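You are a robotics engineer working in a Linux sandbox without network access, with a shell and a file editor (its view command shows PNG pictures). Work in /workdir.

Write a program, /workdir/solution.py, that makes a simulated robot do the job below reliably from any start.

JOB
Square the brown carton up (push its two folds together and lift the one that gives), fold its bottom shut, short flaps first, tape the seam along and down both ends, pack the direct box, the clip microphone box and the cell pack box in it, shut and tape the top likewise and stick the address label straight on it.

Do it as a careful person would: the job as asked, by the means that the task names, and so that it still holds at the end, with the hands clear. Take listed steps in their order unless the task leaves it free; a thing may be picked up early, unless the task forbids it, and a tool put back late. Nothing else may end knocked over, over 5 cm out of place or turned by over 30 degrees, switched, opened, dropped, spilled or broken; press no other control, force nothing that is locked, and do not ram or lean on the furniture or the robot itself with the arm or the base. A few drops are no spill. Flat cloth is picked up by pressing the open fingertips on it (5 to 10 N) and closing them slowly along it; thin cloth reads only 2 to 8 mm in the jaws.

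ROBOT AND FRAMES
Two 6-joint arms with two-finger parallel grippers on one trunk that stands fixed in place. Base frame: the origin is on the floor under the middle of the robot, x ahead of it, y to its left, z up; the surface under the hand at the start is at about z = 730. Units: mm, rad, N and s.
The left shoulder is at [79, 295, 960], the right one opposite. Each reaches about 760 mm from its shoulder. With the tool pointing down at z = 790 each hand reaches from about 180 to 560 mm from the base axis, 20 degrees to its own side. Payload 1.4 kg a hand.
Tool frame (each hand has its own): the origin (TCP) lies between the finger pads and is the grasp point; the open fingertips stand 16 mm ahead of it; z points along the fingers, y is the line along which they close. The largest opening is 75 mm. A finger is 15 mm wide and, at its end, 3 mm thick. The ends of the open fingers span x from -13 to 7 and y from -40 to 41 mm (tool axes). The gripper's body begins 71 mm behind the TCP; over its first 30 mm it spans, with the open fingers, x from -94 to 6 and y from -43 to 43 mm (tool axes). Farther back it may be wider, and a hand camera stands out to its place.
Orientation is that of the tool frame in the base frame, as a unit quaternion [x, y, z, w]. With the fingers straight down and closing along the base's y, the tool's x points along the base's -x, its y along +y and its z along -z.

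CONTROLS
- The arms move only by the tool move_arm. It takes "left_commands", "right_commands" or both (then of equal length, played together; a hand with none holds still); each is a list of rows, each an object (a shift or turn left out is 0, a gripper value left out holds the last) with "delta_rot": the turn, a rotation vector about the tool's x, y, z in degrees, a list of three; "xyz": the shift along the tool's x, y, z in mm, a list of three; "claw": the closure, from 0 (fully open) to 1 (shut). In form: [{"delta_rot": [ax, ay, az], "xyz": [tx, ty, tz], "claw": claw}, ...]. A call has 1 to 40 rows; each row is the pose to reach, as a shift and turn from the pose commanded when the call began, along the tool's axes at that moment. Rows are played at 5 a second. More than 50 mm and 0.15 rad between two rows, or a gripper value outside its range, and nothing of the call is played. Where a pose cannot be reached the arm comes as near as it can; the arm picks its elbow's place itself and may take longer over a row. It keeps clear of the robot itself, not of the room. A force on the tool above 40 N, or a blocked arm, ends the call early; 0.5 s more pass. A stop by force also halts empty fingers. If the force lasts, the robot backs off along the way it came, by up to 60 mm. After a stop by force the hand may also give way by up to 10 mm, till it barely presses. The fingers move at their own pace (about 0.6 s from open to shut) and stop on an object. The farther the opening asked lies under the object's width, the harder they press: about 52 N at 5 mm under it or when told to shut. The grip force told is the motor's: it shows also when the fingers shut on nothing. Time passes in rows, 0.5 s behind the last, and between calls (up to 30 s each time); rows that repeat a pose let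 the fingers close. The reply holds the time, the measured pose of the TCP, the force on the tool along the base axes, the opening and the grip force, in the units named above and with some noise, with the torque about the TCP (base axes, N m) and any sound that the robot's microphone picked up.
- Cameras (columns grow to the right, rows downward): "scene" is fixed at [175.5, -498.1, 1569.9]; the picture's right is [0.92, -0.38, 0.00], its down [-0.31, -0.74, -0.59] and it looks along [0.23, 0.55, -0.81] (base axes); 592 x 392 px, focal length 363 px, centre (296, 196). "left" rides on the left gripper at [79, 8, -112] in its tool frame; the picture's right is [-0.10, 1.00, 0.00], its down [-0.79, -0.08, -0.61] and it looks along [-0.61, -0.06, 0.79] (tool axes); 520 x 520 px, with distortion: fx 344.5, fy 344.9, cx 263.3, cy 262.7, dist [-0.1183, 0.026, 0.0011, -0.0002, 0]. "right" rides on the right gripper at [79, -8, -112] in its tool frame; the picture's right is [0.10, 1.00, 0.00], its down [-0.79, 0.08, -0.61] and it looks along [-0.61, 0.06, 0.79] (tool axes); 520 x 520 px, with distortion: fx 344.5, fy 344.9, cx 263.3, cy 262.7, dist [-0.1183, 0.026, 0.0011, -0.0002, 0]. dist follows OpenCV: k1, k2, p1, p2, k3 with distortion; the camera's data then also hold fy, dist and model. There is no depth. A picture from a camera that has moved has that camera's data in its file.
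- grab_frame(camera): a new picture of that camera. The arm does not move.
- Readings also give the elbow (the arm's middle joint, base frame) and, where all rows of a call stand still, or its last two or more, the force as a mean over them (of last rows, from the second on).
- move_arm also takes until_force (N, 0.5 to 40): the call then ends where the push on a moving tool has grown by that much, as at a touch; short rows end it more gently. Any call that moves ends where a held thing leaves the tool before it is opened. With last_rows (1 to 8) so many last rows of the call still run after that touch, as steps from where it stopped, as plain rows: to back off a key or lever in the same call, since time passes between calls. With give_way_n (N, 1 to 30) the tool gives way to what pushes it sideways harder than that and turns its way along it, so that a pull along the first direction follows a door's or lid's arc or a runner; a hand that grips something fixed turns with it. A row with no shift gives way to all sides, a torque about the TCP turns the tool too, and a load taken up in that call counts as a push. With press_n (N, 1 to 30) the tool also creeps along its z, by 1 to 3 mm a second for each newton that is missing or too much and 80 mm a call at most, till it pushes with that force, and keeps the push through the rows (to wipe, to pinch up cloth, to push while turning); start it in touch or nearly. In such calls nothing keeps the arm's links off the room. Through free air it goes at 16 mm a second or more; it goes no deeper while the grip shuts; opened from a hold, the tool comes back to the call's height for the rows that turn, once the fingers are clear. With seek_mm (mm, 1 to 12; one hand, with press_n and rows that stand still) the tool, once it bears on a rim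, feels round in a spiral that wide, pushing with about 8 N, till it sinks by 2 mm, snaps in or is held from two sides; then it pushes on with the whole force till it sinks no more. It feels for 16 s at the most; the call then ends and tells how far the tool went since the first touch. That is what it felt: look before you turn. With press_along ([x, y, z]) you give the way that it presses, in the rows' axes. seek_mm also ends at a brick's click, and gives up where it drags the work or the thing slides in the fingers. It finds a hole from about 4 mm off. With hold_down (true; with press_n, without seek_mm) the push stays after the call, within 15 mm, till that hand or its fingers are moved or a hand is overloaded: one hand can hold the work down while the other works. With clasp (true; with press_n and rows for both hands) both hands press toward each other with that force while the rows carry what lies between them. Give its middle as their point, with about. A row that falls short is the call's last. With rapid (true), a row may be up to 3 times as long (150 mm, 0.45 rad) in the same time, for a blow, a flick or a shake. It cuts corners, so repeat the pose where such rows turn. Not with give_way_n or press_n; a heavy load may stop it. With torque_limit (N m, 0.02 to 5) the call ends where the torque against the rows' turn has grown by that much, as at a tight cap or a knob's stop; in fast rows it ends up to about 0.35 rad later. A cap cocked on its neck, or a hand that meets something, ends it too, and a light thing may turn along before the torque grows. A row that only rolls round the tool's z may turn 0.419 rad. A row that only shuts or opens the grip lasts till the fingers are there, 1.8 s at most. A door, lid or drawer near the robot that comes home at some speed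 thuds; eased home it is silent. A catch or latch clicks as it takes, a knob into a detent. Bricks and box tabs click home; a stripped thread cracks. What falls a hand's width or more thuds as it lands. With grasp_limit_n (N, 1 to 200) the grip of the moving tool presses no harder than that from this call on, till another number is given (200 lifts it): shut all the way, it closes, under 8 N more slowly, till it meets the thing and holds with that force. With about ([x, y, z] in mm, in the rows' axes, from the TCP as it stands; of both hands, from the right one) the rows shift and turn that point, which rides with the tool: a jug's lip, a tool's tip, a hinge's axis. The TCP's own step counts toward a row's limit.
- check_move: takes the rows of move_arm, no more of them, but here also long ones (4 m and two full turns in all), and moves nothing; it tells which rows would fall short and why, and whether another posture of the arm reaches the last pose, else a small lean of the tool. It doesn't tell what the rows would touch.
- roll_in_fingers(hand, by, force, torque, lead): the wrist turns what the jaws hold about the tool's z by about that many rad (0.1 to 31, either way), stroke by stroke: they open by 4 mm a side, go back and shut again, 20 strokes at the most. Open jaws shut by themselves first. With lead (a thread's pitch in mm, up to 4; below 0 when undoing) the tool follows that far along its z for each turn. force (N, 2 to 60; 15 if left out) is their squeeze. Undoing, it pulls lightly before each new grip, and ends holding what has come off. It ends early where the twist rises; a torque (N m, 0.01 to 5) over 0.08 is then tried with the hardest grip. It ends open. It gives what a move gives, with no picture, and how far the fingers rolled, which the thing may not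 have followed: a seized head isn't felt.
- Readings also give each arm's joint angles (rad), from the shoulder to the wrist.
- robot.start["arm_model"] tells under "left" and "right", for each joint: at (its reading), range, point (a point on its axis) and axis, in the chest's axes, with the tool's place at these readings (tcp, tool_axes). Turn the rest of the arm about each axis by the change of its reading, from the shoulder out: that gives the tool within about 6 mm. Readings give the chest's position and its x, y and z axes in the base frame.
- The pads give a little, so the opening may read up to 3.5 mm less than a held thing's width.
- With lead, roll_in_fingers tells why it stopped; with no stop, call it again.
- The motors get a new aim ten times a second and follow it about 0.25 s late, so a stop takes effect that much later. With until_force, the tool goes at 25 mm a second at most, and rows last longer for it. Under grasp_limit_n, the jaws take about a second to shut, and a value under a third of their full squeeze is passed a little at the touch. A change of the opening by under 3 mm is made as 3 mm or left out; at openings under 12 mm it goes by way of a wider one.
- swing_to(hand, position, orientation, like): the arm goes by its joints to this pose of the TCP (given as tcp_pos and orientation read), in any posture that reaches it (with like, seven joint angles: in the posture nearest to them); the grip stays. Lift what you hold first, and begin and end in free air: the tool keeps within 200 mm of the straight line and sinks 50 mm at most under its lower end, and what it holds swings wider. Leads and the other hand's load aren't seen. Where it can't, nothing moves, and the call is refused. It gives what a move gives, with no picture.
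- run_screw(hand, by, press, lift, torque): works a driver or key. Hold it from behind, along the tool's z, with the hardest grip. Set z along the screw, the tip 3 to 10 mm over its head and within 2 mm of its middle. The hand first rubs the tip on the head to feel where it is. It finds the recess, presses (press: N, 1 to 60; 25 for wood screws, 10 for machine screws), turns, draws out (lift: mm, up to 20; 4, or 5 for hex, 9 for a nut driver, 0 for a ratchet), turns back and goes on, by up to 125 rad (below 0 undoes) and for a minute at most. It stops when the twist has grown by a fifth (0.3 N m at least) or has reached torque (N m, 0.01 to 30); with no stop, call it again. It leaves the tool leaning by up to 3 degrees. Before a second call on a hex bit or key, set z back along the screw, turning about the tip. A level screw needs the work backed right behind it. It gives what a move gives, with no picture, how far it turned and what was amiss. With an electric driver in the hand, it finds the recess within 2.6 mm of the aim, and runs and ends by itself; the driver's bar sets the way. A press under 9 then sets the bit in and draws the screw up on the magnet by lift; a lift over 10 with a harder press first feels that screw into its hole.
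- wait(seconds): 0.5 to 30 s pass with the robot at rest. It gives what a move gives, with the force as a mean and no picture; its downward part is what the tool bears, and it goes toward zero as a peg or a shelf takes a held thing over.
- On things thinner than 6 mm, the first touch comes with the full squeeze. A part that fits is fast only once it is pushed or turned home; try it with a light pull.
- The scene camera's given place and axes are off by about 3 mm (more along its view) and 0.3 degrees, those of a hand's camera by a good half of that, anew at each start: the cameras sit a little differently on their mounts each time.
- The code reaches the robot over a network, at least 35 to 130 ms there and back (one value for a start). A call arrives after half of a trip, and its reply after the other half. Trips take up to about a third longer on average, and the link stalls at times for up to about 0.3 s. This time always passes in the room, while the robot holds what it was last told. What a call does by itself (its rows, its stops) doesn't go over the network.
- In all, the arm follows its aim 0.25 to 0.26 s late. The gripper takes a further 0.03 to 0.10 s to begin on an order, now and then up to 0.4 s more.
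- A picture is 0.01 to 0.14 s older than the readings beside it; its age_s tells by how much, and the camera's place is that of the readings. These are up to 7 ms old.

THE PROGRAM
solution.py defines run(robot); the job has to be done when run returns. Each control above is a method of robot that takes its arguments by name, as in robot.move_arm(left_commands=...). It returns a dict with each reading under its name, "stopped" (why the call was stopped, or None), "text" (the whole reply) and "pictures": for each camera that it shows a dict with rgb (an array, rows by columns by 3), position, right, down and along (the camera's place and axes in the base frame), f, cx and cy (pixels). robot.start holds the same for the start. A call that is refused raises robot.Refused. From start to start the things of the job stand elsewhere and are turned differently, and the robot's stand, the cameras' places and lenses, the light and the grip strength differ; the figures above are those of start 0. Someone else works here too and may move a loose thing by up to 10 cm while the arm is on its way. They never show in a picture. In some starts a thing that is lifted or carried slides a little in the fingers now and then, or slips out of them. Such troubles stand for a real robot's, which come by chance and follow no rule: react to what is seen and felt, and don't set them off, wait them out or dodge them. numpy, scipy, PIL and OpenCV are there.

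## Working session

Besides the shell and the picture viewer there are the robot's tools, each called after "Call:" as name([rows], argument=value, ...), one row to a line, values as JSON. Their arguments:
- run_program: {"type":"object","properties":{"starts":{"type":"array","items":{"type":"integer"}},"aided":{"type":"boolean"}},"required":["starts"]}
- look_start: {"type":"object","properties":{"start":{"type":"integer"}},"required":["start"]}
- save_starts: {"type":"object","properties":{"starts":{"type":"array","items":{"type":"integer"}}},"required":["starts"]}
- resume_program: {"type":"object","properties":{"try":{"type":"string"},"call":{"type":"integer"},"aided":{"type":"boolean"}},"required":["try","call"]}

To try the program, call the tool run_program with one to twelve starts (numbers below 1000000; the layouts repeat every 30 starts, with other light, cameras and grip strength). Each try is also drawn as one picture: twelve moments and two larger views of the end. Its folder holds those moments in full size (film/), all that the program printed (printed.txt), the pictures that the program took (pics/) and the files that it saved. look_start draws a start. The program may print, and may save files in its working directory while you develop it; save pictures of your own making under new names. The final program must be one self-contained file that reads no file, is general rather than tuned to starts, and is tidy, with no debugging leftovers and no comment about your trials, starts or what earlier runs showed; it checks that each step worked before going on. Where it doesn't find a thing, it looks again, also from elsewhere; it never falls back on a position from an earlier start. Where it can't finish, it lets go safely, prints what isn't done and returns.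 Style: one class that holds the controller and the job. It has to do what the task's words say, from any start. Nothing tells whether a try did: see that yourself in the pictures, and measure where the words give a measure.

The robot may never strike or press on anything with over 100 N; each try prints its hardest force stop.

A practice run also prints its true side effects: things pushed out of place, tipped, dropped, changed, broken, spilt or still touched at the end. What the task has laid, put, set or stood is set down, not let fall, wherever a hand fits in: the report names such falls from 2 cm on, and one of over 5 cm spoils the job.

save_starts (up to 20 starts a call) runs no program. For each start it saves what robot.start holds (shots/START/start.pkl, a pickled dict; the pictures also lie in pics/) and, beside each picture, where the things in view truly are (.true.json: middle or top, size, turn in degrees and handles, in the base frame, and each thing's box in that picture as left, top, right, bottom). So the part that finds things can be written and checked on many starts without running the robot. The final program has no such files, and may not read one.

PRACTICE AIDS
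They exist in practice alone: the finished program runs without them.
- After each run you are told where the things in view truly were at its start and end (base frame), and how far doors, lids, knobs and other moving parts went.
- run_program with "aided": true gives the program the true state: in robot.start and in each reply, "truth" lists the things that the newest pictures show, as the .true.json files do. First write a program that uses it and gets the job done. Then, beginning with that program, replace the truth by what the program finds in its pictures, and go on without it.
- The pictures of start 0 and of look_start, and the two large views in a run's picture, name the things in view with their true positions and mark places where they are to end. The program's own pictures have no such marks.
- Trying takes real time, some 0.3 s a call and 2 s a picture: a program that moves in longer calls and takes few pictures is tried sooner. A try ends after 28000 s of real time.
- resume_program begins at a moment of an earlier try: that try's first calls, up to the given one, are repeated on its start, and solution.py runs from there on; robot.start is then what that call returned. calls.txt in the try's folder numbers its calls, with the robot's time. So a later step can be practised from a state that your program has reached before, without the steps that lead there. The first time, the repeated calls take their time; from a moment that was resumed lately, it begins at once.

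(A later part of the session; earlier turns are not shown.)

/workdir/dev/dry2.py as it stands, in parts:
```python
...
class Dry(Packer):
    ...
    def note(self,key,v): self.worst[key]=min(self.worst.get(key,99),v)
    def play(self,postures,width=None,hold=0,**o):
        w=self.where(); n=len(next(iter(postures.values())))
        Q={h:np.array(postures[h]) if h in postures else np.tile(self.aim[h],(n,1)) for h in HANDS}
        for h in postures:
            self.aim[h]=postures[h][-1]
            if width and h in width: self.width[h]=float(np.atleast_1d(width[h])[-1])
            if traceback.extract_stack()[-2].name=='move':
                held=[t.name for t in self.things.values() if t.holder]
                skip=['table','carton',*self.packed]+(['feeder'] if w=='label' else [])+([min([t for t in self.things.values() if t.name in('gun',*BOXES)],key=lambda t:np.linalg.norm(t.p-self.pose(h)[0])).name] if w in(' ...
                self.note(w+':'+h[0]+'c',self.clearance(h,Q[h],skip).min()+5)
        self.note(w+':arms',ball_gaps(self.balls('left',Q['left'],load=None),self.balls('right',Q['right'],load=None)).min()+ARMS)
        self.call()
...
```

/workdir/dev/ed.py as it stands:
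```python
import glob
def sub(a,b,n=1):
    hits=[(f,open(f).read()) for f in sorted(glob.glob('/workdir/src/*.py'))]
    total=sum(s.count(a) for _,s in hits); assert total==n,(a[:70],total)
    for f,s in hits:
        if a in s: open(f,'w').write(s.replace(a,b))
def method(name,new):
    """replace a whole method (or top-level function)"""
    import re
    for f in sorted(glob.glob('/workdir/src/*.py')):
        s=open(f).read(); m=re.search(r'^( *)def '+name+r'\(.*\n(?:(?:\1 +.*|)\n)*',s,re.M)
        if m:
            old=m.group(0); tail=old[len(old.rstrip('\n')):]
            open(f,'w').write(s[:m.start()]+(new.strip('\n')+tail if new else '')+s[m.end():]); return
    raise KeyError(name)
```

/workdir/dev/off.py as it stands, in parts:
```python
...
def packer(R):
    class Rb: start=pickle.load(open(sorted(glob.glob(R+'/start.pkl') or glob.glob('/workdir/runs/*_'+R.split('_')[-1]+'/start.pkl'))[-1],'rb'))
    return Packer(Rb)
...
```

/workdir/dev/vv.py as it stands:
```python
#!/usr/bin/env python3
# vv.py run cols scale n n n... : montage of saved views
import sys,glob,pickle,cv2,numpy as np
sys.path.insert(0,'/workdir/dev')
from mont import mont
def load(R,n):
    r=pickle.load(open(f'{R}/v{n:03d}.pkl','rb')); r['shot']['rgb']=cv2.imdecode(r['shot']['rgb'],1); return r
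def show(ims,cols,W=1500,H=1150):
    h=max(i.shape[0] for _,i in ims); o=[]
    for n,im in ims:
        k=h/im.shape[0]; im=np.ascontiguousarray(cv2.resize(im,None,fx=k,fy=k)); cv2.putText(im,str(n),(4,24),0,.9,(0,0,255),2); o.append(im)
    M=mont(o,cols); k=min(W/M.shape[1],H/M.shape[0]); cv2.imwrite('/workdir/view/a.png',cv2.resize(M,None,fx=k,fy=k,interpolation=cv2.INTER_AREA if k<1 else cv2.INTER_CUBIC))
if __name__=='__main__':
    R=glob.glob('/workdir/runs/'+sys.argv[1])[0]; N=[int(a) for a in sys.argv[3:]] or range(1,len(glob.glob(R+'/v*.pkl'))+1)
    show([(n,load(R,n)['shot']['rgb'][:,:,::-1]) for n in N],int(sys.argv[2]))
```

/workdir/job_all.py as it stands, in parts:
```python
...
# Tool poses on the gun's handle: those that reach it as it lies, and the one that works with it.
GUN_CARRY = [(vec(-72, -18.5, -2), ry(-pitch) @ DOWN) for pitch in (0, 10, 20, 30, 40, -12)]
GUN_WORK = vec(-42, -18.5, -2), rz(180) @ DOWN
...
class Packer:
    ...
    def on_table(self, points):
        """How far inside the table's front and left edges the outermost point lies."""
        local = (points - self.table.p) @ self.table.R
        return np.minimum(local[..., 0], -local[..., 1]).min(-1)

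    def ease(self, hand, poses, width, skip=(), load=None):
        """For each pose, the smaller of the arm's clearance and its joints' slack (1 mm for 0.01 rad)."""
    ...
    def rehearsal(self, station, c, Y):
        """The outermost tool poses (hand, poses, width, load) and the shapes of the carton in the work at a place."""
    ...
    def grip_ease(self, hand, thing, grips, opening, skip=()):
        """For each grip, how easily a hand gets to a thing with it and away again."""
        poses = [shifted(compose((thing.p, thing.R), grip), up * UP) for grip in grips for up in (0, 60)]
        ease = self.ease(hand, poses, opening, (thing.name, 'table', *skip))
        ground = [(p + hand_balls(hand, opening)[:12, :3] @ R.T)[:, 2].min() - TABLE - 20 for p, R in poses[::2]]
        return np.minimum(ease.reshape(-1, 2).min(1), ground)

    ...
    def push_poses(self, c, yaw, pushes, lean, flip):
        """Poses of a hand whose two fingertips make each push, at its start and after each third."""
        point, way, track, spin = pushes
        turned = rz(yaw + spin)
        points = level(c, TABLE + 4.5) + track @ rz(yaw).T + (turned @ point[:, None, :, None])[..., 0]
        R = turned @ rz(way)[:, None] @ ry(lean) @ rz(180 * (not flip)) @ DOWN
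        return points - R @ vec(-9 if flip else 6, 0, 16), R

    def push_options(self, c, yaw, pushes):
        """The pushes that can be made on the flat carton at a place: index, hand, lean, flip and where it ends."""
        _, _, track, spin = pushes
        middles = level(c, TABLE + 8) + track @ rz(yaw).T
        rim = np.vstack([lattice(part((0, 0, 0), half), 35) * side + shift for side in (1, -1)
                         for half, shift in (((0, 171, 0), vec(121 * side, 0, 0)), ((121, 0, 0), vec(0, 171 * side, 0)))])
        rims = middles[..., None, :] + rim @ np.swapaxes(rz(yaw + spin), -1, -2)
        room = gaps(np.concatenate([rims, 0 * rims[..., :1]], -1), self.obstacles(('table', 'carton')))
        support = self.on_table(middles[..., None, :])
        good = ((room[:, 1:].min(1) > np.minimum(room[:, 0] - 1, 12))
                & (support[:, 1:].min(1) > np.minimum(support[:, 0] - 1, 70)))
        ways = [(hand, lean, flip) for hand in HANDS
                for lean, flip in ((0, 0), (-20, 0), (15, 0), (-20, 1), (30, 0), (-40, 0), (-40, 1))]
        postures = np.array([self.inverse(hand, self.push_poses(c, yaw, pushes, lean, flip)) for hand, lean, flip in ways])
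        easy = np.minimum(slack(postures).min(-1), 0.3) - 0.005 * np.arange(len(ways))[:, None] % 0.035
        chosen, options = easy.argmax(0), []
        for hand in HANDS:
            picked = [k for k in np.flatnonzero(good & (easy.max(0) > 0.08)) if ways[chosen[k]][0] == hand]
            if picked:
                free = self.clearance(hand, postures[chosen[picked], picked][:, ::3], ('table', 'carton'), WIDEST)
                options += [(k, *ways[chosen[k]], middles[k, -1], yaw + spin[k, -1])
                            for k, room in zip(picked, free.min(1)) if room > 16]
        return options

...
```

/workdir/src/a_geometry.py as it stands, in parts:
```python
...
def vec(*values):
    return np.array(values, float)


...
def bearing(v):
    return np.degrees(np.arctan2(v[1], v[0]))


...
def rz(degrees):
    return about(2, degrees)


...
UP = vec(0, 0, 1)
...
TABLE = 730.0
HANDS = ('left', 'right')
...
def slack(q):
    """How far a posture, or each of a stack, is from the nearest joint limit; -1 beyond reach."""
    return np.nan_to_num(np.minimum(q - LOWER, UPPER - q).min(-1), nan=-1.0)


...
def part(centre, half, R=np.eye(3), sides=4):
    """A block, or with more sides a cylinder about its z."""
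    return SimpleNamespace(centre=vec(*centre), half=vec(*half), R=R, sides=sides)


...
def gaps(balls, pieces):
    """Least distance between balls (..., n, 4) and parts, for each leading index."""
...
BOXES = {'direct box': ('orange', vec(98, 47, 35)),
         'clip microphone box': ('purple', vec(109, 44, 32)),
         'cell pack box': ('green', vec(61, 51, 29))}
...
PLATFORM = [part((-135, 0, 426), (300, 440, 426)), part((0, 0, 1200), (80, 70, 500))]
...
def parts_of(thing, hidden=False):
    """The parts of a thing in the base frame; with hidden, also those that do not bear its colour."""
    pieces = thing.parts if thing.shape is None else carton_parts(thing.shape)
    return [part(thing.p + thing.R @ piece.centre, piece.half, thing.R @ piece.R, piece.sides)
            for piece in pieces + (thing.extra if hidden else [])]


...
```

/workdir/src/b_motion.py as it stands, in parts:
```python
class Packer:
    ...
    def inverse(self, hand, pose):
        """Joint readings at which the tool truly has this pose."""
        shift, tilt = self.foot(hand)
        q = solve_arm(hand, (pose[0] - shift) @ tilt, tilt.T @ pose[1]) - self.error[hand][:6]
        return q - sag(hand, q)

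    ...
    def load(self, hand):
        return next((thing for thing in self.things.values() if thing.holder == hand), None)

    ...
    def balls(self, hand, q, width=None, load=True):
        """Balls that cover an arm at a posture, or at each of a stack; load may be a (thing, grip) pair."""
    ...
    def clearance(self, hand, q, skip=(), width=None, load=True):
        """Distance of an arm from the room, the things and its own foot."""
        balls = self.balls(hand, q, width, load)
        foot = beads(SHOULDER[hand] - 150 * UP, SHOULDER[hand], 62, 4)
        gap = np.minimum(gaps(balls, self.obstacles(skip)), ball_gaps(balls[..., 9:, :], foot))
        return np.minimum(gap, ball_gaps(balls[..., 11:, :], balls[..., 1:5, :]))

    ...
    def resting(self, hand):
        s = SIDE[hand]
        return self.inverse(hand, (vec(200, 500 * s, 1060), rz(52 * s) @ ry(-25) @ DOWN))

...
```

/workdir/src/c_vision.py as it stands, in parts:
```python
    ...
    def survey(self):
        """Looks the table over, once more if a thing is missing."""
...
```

```bash
cd /workdir/dev && export OMP_NUM_THREADS=1 OPENBLAS_NUM_THREADS=1 && cat >> off.py <<'E'
def surveyed(n):
    R=f'/workdir/runs/S_start{n}'; P=packer(R); P.error,P.things,P.table,T=pickle.load(open(R+'/survey.pkl','rb')); P.unseen=[part(P.table.p+P.table.R@vec(780,0,0),(100,1500,900),P.table.R)]
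    P.aim={h:P.resting(h) for h in HANDS}; return P
def eases(P,st,x,y,a):
    keys,cartons=P.rehearsal(st,vec(x,y,TABLE),rz(a))
    return f'{x} {y} {a} '+' '.join(h[0]+','.join(f'{min(e,30):.0f}'.replace('30','.').replace('-100','X') for e in P.ease(h,poses,w,('table','carton','gun',*BOXES),l)) for h,poses,w,l in keys)+f" T{P.on_table(vec(x,y,0)[None]):.0f}"
E
cat > o10.py <<'E'
from off import *
P=surveyed(22); g=P.things['gun']; print(g.p,bearing(g.R[:,0]),P.grip_ease('right',g,GUN_CARRY,66))
for x,y,a in ((465,-110,0),(465,-140,0),(465,-170,0),(465,-140,-8),(465,-140,8),(465,-80,0)): print(eases(P,'tape',x,y,a))
print(eases(P,'pack',462,99,2)); print(eases(P,'square',486,-142,0))
E
python3 o10.py
```

```text
[ 596.5 -661.5  759. ] 20.53934311156153 [-100. -100. -100. -100. -100. -100.]
465 -110 0 l.,.,.,X,. r22,.,.,.,. l.,.,. r.,.,.,.,21,19,18 l.,.,.,X,. r22,.,.,.,. l.,. r.,. l.,.,. r.,.,.,.,21,19,18 l.,X r.,11 r15,28 rX T75
465 -140 0 l.,.,.,X,. r10,.,.,.,. l.,27,X r.,.,.,.,24,21,21 l.,.,.,X,. r10,.,.,.,. l.,. r.,. l.,.,. r28,.,.,.,24,21,20 l.,X r.,2 r8,19 rX T75
465 -170 0 l.,.,.,X,. r-2,.,.,.,. l13,X,X r.,.,.,.,26,24,23 l.,.,.,X,. r-2,.,.,.,. l.,. r.,. l.,15,X r28,28,.,.,26,23,23 l.,X r.,-9 r3,12 rX T75
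465 -140 -8 l.,.,.,X,25 r.,.,.,.,. lX,14,X r.,.,.,26,15,13,X l.,.,.,X,. r.,.,.,.,. l.,. r26,. l29,.,26 r23,28,.,26,15,X,-1 l.,X r19,29 r18,29 r2 T75
465 -140 8 l.,.,.,X,. r-9,.,.,.,. l.,.,X r.,.,.,.,.,29,24 l.,.,.,X,. r-9,.,.,.,. l.,. r.,. l.,.,. r.,.,.,.,.,15,27 l.,. r26,X r4,14 rX T75
465 -80 0 l.,.,.,X,. r.,.,.,.,. l.,.,. r.,.,.,.,19,X,X l.,.,.,X,. r.,.,.,.,. l.,. r.,. l.,.,. r.,.,.,.,19,X,X l.,X r28,20 r24,. rX T75
462 99 2 l.,.,.,17,. r.,.,.,.,. l.,. r.,. l.,13 l.,12 l.,28 T72
486 -142 0 l.,. r.,. r.,.,. r27,. T96
```

```bash
cd /workdir/dev && export OMP_NUM_THREADS=1 OPENBLAS_NUM_THREADS=1 && python3 - <<'E'
from ed import *
sub("""        postures = np.array([self.inverse(hand, self.push_poses(c, yaw, pushes, lean, flip)) for hand, lean, flip in ways])
        easy = np.minimum(slack(postures).min(-1), 0.3) - 0.005 * np.arange(len(ways))[:, None] % 0.035
""","""        poses = [(hand, self.push_poses(c, yaw, pushes, lean, flip)) for hand, lean, flip in ways]
        postures = np.array([self.inverse(hand, pose) for hand, pose in poses])
        above = np.array([self.inverse(hand, (p[:, ::3] + 45 * UP, R[:, ::3])) for hand, (p, R) in poses])
        easy = np.minimum(slack(np.concatenate([postures, above], 2)).min(-1), 0.3)
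        easy -= 0.005 * (np.arange(len(ways))[:, None] % 7)
""")
sub("good & (easy.max(0) > 0.08)","good & (easy.max(0) > 0.12)")
sub("for pitch in (0, 10, 20, 30, 40, -12)]","for pitch in (0, 10, 20, 30, 40, 50, -12)]")
s=open('dry2.py').read()
s=s.replace("self.note(w+':'+h[0]+'c',self.clearance(h,Q[h],skip).min()+5)","""cl=self.clearance(h,Q[h],skip); q=Q[h][cl.argmin()]; who=''
                if cl.min()<3:
                    B=self.balls(h,q); G={t.name[:3]:gaps(B,parts_of(t,True)) for t in self.things.values() if t.name not in skip and not t.holder}; G['plat']=gaps(B,PLATFORM); G['self']=cl.min()+.01; who=min(G,key=G.get)
                self.note(w+':'+h[0]+'c'+who,cl.min()+5)""")
open('dry2.py','w').write(s)
E
python3 dry2.py 'S_start0' -v;  python3 dry2.py 'S_start3[38]' -v
```

```text
 0 20s t(405,-128,-5) p(414,45,0) s(440,-100,6) rgu lcl lce pfork rgu fork slide ldi lcl lce slide rgu rgu raise_fold:rcgun-4 lay_tape:rcfee-7
33 15s t(417,-128,-5) p(432,45,0) s(456,-160,-4) rgu lcl ldi lce ppfork rgu fork slide ldi lcl lce slide rgu rgu move_flat_carton:rs-97
38 16s t(423,-122,-1) p(410,45,0) s(483,-210,-0) rgu lce lcl rdi ldi fork rgu fork slide ldi lcl lce slide rgu rgu overfold:rs-3
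```

```bash
cd /workdir; ls; wc -l src/*.py; ls runs | tail -20
```

```text
dev
job_all.py
last
pics
runs
shots
solution.py
src
src_bak1
start0
view
   289 src/a_geometry.py
    93 src/a_pictures.py
   135 src/a_poses.py
   333 src/b_motion.py
   412 src/c_vision.py
   160 src/d_stations.py
   283 src/e_handling.py
   292 src/f_carton.py
   106 src/g_tape.py
   121 src/h_pack.py
    72 src/i_work.py
     4 src/z_run.py
  2300 total
068_start22
069_start46
070_start33
070_start35
070_start38
070_start46
071_start1
072_start46
073_start46
074_start46
075_start46
076_start46
S_start0
S_start12
S_start2
S_start22
S_start33
S_start35
S_start38
S_start46
```

```bash
cd /workdir; cat src/i_work.py src/z_run.py; cat dev/t2.py; cat dev/dbg.py; cat dev/l.sh
```

```text
    # ---------------------------------------------------------------------------------------------- the job

    def prepare(self):
        self.choose_stations()
        self.ready_gun()
        self.park_boxes()

    def shut_bottom(self):
        self.turn_to(INVERTED)
        self.bring('tape')
        self.shut()

    def finish(self):
        self.return_gun()
        self.rest(*HANDS)

    def let_go(self):
        """Takes the hands away from the work and sets down what they hold."""
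        for hand in HANDS:
            self.anchor(hand)
            thing = self.load(hand)
            if thing and not self.holding(hand, thing.girth):
                self.grip(hand, opening_for(thing.name, thing.girth))
                thing.holder, thing.R = None, rz(bearing(thing.R[:, 0]))
                thing.p = level(thing.p, thing.origin[0][2])
                self.mislaid.add(thing.name)
            elif not thing and self.reply[hand + '_gripper_force'] > 4 and self.reply[hand + '_width'] > 1:
                self.grip(hand, self.reply[hand + '_width'] + 25)
            self.back_off(hand)
        for hand in HANDS:
            if self.load(hand):
                self.set_down(hand, self.load(hand).origin)
            self.rest(hand)

    def recover(self):
        """Lets go after a mishap and finds out how things stand."""
        self.let_go()
        if 'carton' in self.things and self.stations:
            self.find_carton()
            for name in sorted(self.mislaid):
                self.find_fallen(name)
                self.mislaid.remove(name)
            self.review()

    def steps(self):
        return [('find the things', self.survey), ('make room', self.prepare), ('square the carton', self.square),
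                ('shut and tape the bottom', self.shut_bottom), ('turn the carton upright', lambda: self.turn_to(UPRIGHT)),
                ('pack the boxes', self.pack), ('shut and tape the top', self.shut), ('stick the label on', self.label),
                ('put the tape gun back', self.finish)]

    def attempt(self, name, step):
        """Tries a step a few times; tells whether it got done."""
        for tried in range(8):
            try:
                if tried:
                    self.recover()
                step()
                return True
            except (RuntimeError, self.robot.Refused) as trouble:
                print(f'Trying to {name}: {trouble}.')
        return False

    def work(self):
        steps = self.steps()
        while steps and self.attempt(*steps[0]):
            steps.pop(0)
        if steps:
            self.attempt('let go', self.let_go)
            print('Not done: ' + '; '.join(name for name, _ in steps) + '.')
        else:
            print('The carton is packed, shut, taped and labelled.')


def run(robot):
    Packer(robot).work()
def run(robot):
    d = main(robot)
    try: d.work()
    except SystemExit: pass
    d.log('end', f'cpu{time.process_time():.0f}', {k: fmt(np.r_[v[0][:2], bearing(v[1][:, 0])]) for k, v in d.stations.items()})
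    t = d.truth.get('address label'); print(t and {k: t.get(k) for k in ('centre', 'yaw', 'tilt', 'foot_top_z')})


# ================================================================ dev only
import os, sys, pickle, base64, zlib, time, traceback
np.set_printoptions(suppress=True, linewidth=200, precision=1)
if os.path.exists('.link'): sys.stdout = open('log.txt', 'w', buffering=1)
KNOWN = {'stops so far', 'stopped', 'text', 't', 'truth', 'pictures', 'chest position', 'chest axes', 'heard'} | {h + k for h in HANDS for k in ('_tcp_pos', '_orientation', '_contact_force', '_wrist_torque', '_width', '_gripper_force', '_joint angles', '_elbow')}
class Dbg(Packer):
    npic = 0; truth = {}; fresh = {}
    def mount(self, hand): return None if STATE else super().mount(hand)
    def log(self, *a): print(f"[{self.reply['t']:.0f}]", *a)
    def call(self, control, **a):
        r = super().call(control, **a)
        ex = {k: v for k, v in r.items() if k not in KNOWN and 'joints allow' not in k and 'mean force' not in k}
        if r.get('stopped'): self.log('STOP', str(r['stopped'])[:150], [f.name for f in traceback.extract_stack()[-7:-2]])
        elif ex: self.log('EXTRA', str(ex)[:200], [f.name for f in traceback.extract_stack()[-7:-2]])
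        return r
    def picture(self, camera):
        r = self.robot.grab_frame(camera=camera); self.npic += 1
        self.fresh = {t['name']: t for t in r.get('truth', [])}; self.truth = {**self.truth, **self.fresh}
        self.seen = {**(self.seen if getattr(self, 'seen_t', 0) == self.reply['t'] else {}), **self.fresh}; self.seen_t = self.reply['t']
        shot = r['pictures'][camera]
        rec = dict(camera=camera, shot={**shot, 'rgb': cv2.imencode('.png', shot['rgb'])[1]}, reply={k: v for k, v in self.reply.items() if k not in ('pictures', 'truth', 'text')}, truth=self.fresh, error=copy.deepcopy(self.error), things=copy.deepcopy(self.things), where=[f.name for f in traceback.extract_stack()[-6:-1]])
        pickle.dump(rec, open(f'v{self.npic:03d}.pkl', 'wb'))
        v = self.view_of(camera, shot); v.n = self.npic
        return v
    def carton_truth(self, T):
        a = 90
        for n, f in (('left wall', lambda v: v), ('right wall', lambda v: v), ('back wall', lambda v: 180 - v)):
            if 'brown carton ' + n in T: a = f(T['brown carton ' + n]['now'])
        e = vec(-cos(a), sin(a), 0); O = {'front': vec(0, -2, 0), 'back': vec(0, 2, 0), 'left': 2 * np.cross(e, UP), 'right': -2 * np.cross(e, UP)}
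        M = []; Q = []; s = f'a{a:.0f}'
        for w, m in {'left': vec(100, 0, 0), 'right': vec(-100, 0, 0), 'front': -70 * e, 'back': 70 * e}.items():
            t = T.get('brown carton' if w == 'front' else f'brown carton {w} wall')
            if t: M.append(m + O[w]); Q.append(t['centre'])
            for end, sg in (('top', 1), ('bottom', -1)):
                t = T.get(f'brown carton {w} {end} flap')
                if t: M.append(m + O[w] + vec(0, 0, sg * (51 if w in ('front', 'back') else 47))); Q.append(t['pivot'])
        for end in ('bottom', 'top'): s += ' ' + end[0] + '/'.join(f"{T[k]['now']:.0f}" if k in T else '?' for k in [f'brown carton {w} {end} flap' for w in ('left', 'right', 'front', 'back')])
        M = np.array(M); Q = np.array(Q, float)
        if len(M) < 3: return None, None, s
        R = Rotation.align_vectors(Q - Q.mean(0), M - M.mean(0))[0].as_matrix(); return Q.mean(0) - R @ M.mean(0), R, s
    def versus(self, thing):
        T = self.seen; o = f'{fmt(thing.p)}'
        if thing.name == 'carton':
            p, R, s = self.carton_truth(T); o += f" y{bearing(thing.R[:, 0]) - 90:.0f} s{thing.shape[0]:.0f}"
            if p is not None: o += f" e{fmt(thing.p - p)}{fmt(np.degrees(turn_between(np.eye(3), thing.R @ R.T)))} {s}"
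        elif NAMES.get(thing.name, thing.name) in T:
            t = T[NAMES.get(thing.name, thing.name)]; o += f" e{fmt(thing.p - t['centre'])}"
            if not thing.holder: o += f" {wrap(bearing(thing.R[:, 0]) - t['yaw'], 180):.0f} tilt{t.get('tilt')}"
        return o
    def place(self, thing, views, *a, **k):
        old = thing.p; r = super().place(thing, views, *a, **k)
        if VERBOSE or not r or thing.name == 'carton' or np.linalg.norm(thing.p - old) > 5:
            self.log(' see', thing.name[:6], ','.join(f'{v.camera[0]}{v.n}' for v in views), 'ok' if r else 'NO', f'm{thing.match:.2f} d{thing.doubt:.1f}', self.versus(thing))
        return r
    def check_grip(self, hand):
        t = self.load(hand); old = t.grip; super().check_grip(hand)
        p, R = compose(t.grip, invert(old)); self.log(' grip', t.name[:6], f'v{self.npic} m{t.match:.2f} d{t.doubt:.1f} by{fmt(t.grip[0] - old[0])} {np.degrees(np.linalg.norm(turn_between(np.eye(3), R))):.0f}deg', self.versus(t))
    def roll(self, *stages):
        for st in stages:
            n = len(self.sounds); super().roll(st)
            if not ROLL: continue
            (c, Y), g = self.frame(), self.things['gun']; T = {t['name']: t for t in self.reply.get('truth', [])}; o = ''
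            p, R, s = self.carton_truth(T); t = T.get('blue tape gun')
            if t and p is not None:
                a = unit(np.array(t['centre']) - t['handles'][0]); b = g.R @ unit(vec(93.5, 17.8, 0))
                r = t['centre'] + turn(np.cross(b, a)) @ g.R @ ROLLER; Yt = rz(bearing(R[:, 0]) - 90)
                o = f'true{fmt((r - p) @ Yt - 54 * UP)} C{fmt(p)}y{bearing(Yt[:, 0]):.0f} {s[s.find(" ") + 1:]}'
            self.log('  roll', st[:2], fmt((g.p + g.R @ ROLLER - c) @ Y - 54 * UP), o, ''.join(self.sounds[n:])[:30])
    def lagging(self, *a):
        r = super().lagging(*a); self.log(f' lag {r:.1f}'); return r
    def checkpoint(self, name):
        s = {k: v for k, v in vars(self).items() if k not in ('robot', 'reply', 'truth', 'fresh', 'seen')}
        pickle.dump(dict(t=self.reply['t'], state=s), open(f'ck_{name}.pkl', 'wb'))
    def attempt(self, name, step):
        names = [n for n, _ in self.steps()]
        if name in names:
            k = names.index(name)
            if k < self.first: return True
            if k >= LAST: raise SystemExit
            self.first = k; self.checkpoint(k); self.log('==', k, name, f'cpu{time.process_time():.0f}')
        def run():
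            try: step()
            except RuntimeError as e:
                self.log('TROUBLE', e, [f.name for f in traceback.extract_tb(e.__traceback__)[1:]]); self.troubles += 1
                self.picture('scene')
                if self.troubles > TROUBLES: raise SystemExit
                raise
        return super().attempt(name, run)
    first = 0; troubles = 0; seen = {}
NAMES = {'gun': 'blue tape gun', 'feeder': 'label feeder', 'label': 'address label'}
VERBOSE = False; ROLL = False; LAST = 99; TROUBLES = 0
def fmt(v): return '(' + ' '.join(f'{x:.0f}'.replace('-0', '0') if abs(x) < .5 else f'{x:.0f}' for x in v) + ')'
def traced(name):
    def f(self, *a, **k):
        if name in 'tape tip_by_flap tip_by_clasp pack_box fold_short_flaps fold_long_flaps'.split(): self.checkpoint(f"t{self.reply['t']:.0f}")
        self.log(name, *[x if isinstance(x, str) else fmt(x[0]) for x in a if isinstance(x, str) or (isinstance(x, tuple) and len(x) == 2 and name != 'take')])
        return getattr(Packer, name)(self, *a, **k)
    setattr(Dbg, name, f)
for n in 'take set_down raise_fold tip_by_flap tip_by_clasp slide fold_short_flaps fold_long_flaps bend_flaps_out tape pack_box lay_tape recover views_around'.split(): traced(n)
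def main(robot):
    d = Dbg(robot)
    if STATE: vars(d).update(pickle.loads(zlib.decompress(base64.b64decode(STATE)))['state']); d.troubles = 0
    else: pickle.dump(dict(robot.start), open('start.pkl', 'wb'))
    return d
#!/bin/bash
# l.sh [lines] [run] : logs of the last run call
N=${2:-$(ls /workdir/runs | grep -v S_ | tail -1 | cut -c1-3)}
for R in /workdir/runs/${N}_*; do echo "#### ${R##*/}"; grep -v "${SKIP:-^$}" $R/log.txt | tail -${1:-200} | cut -c1-${W:-210}; tail -4 $R/printed.txt | cut -c1-200; done
```

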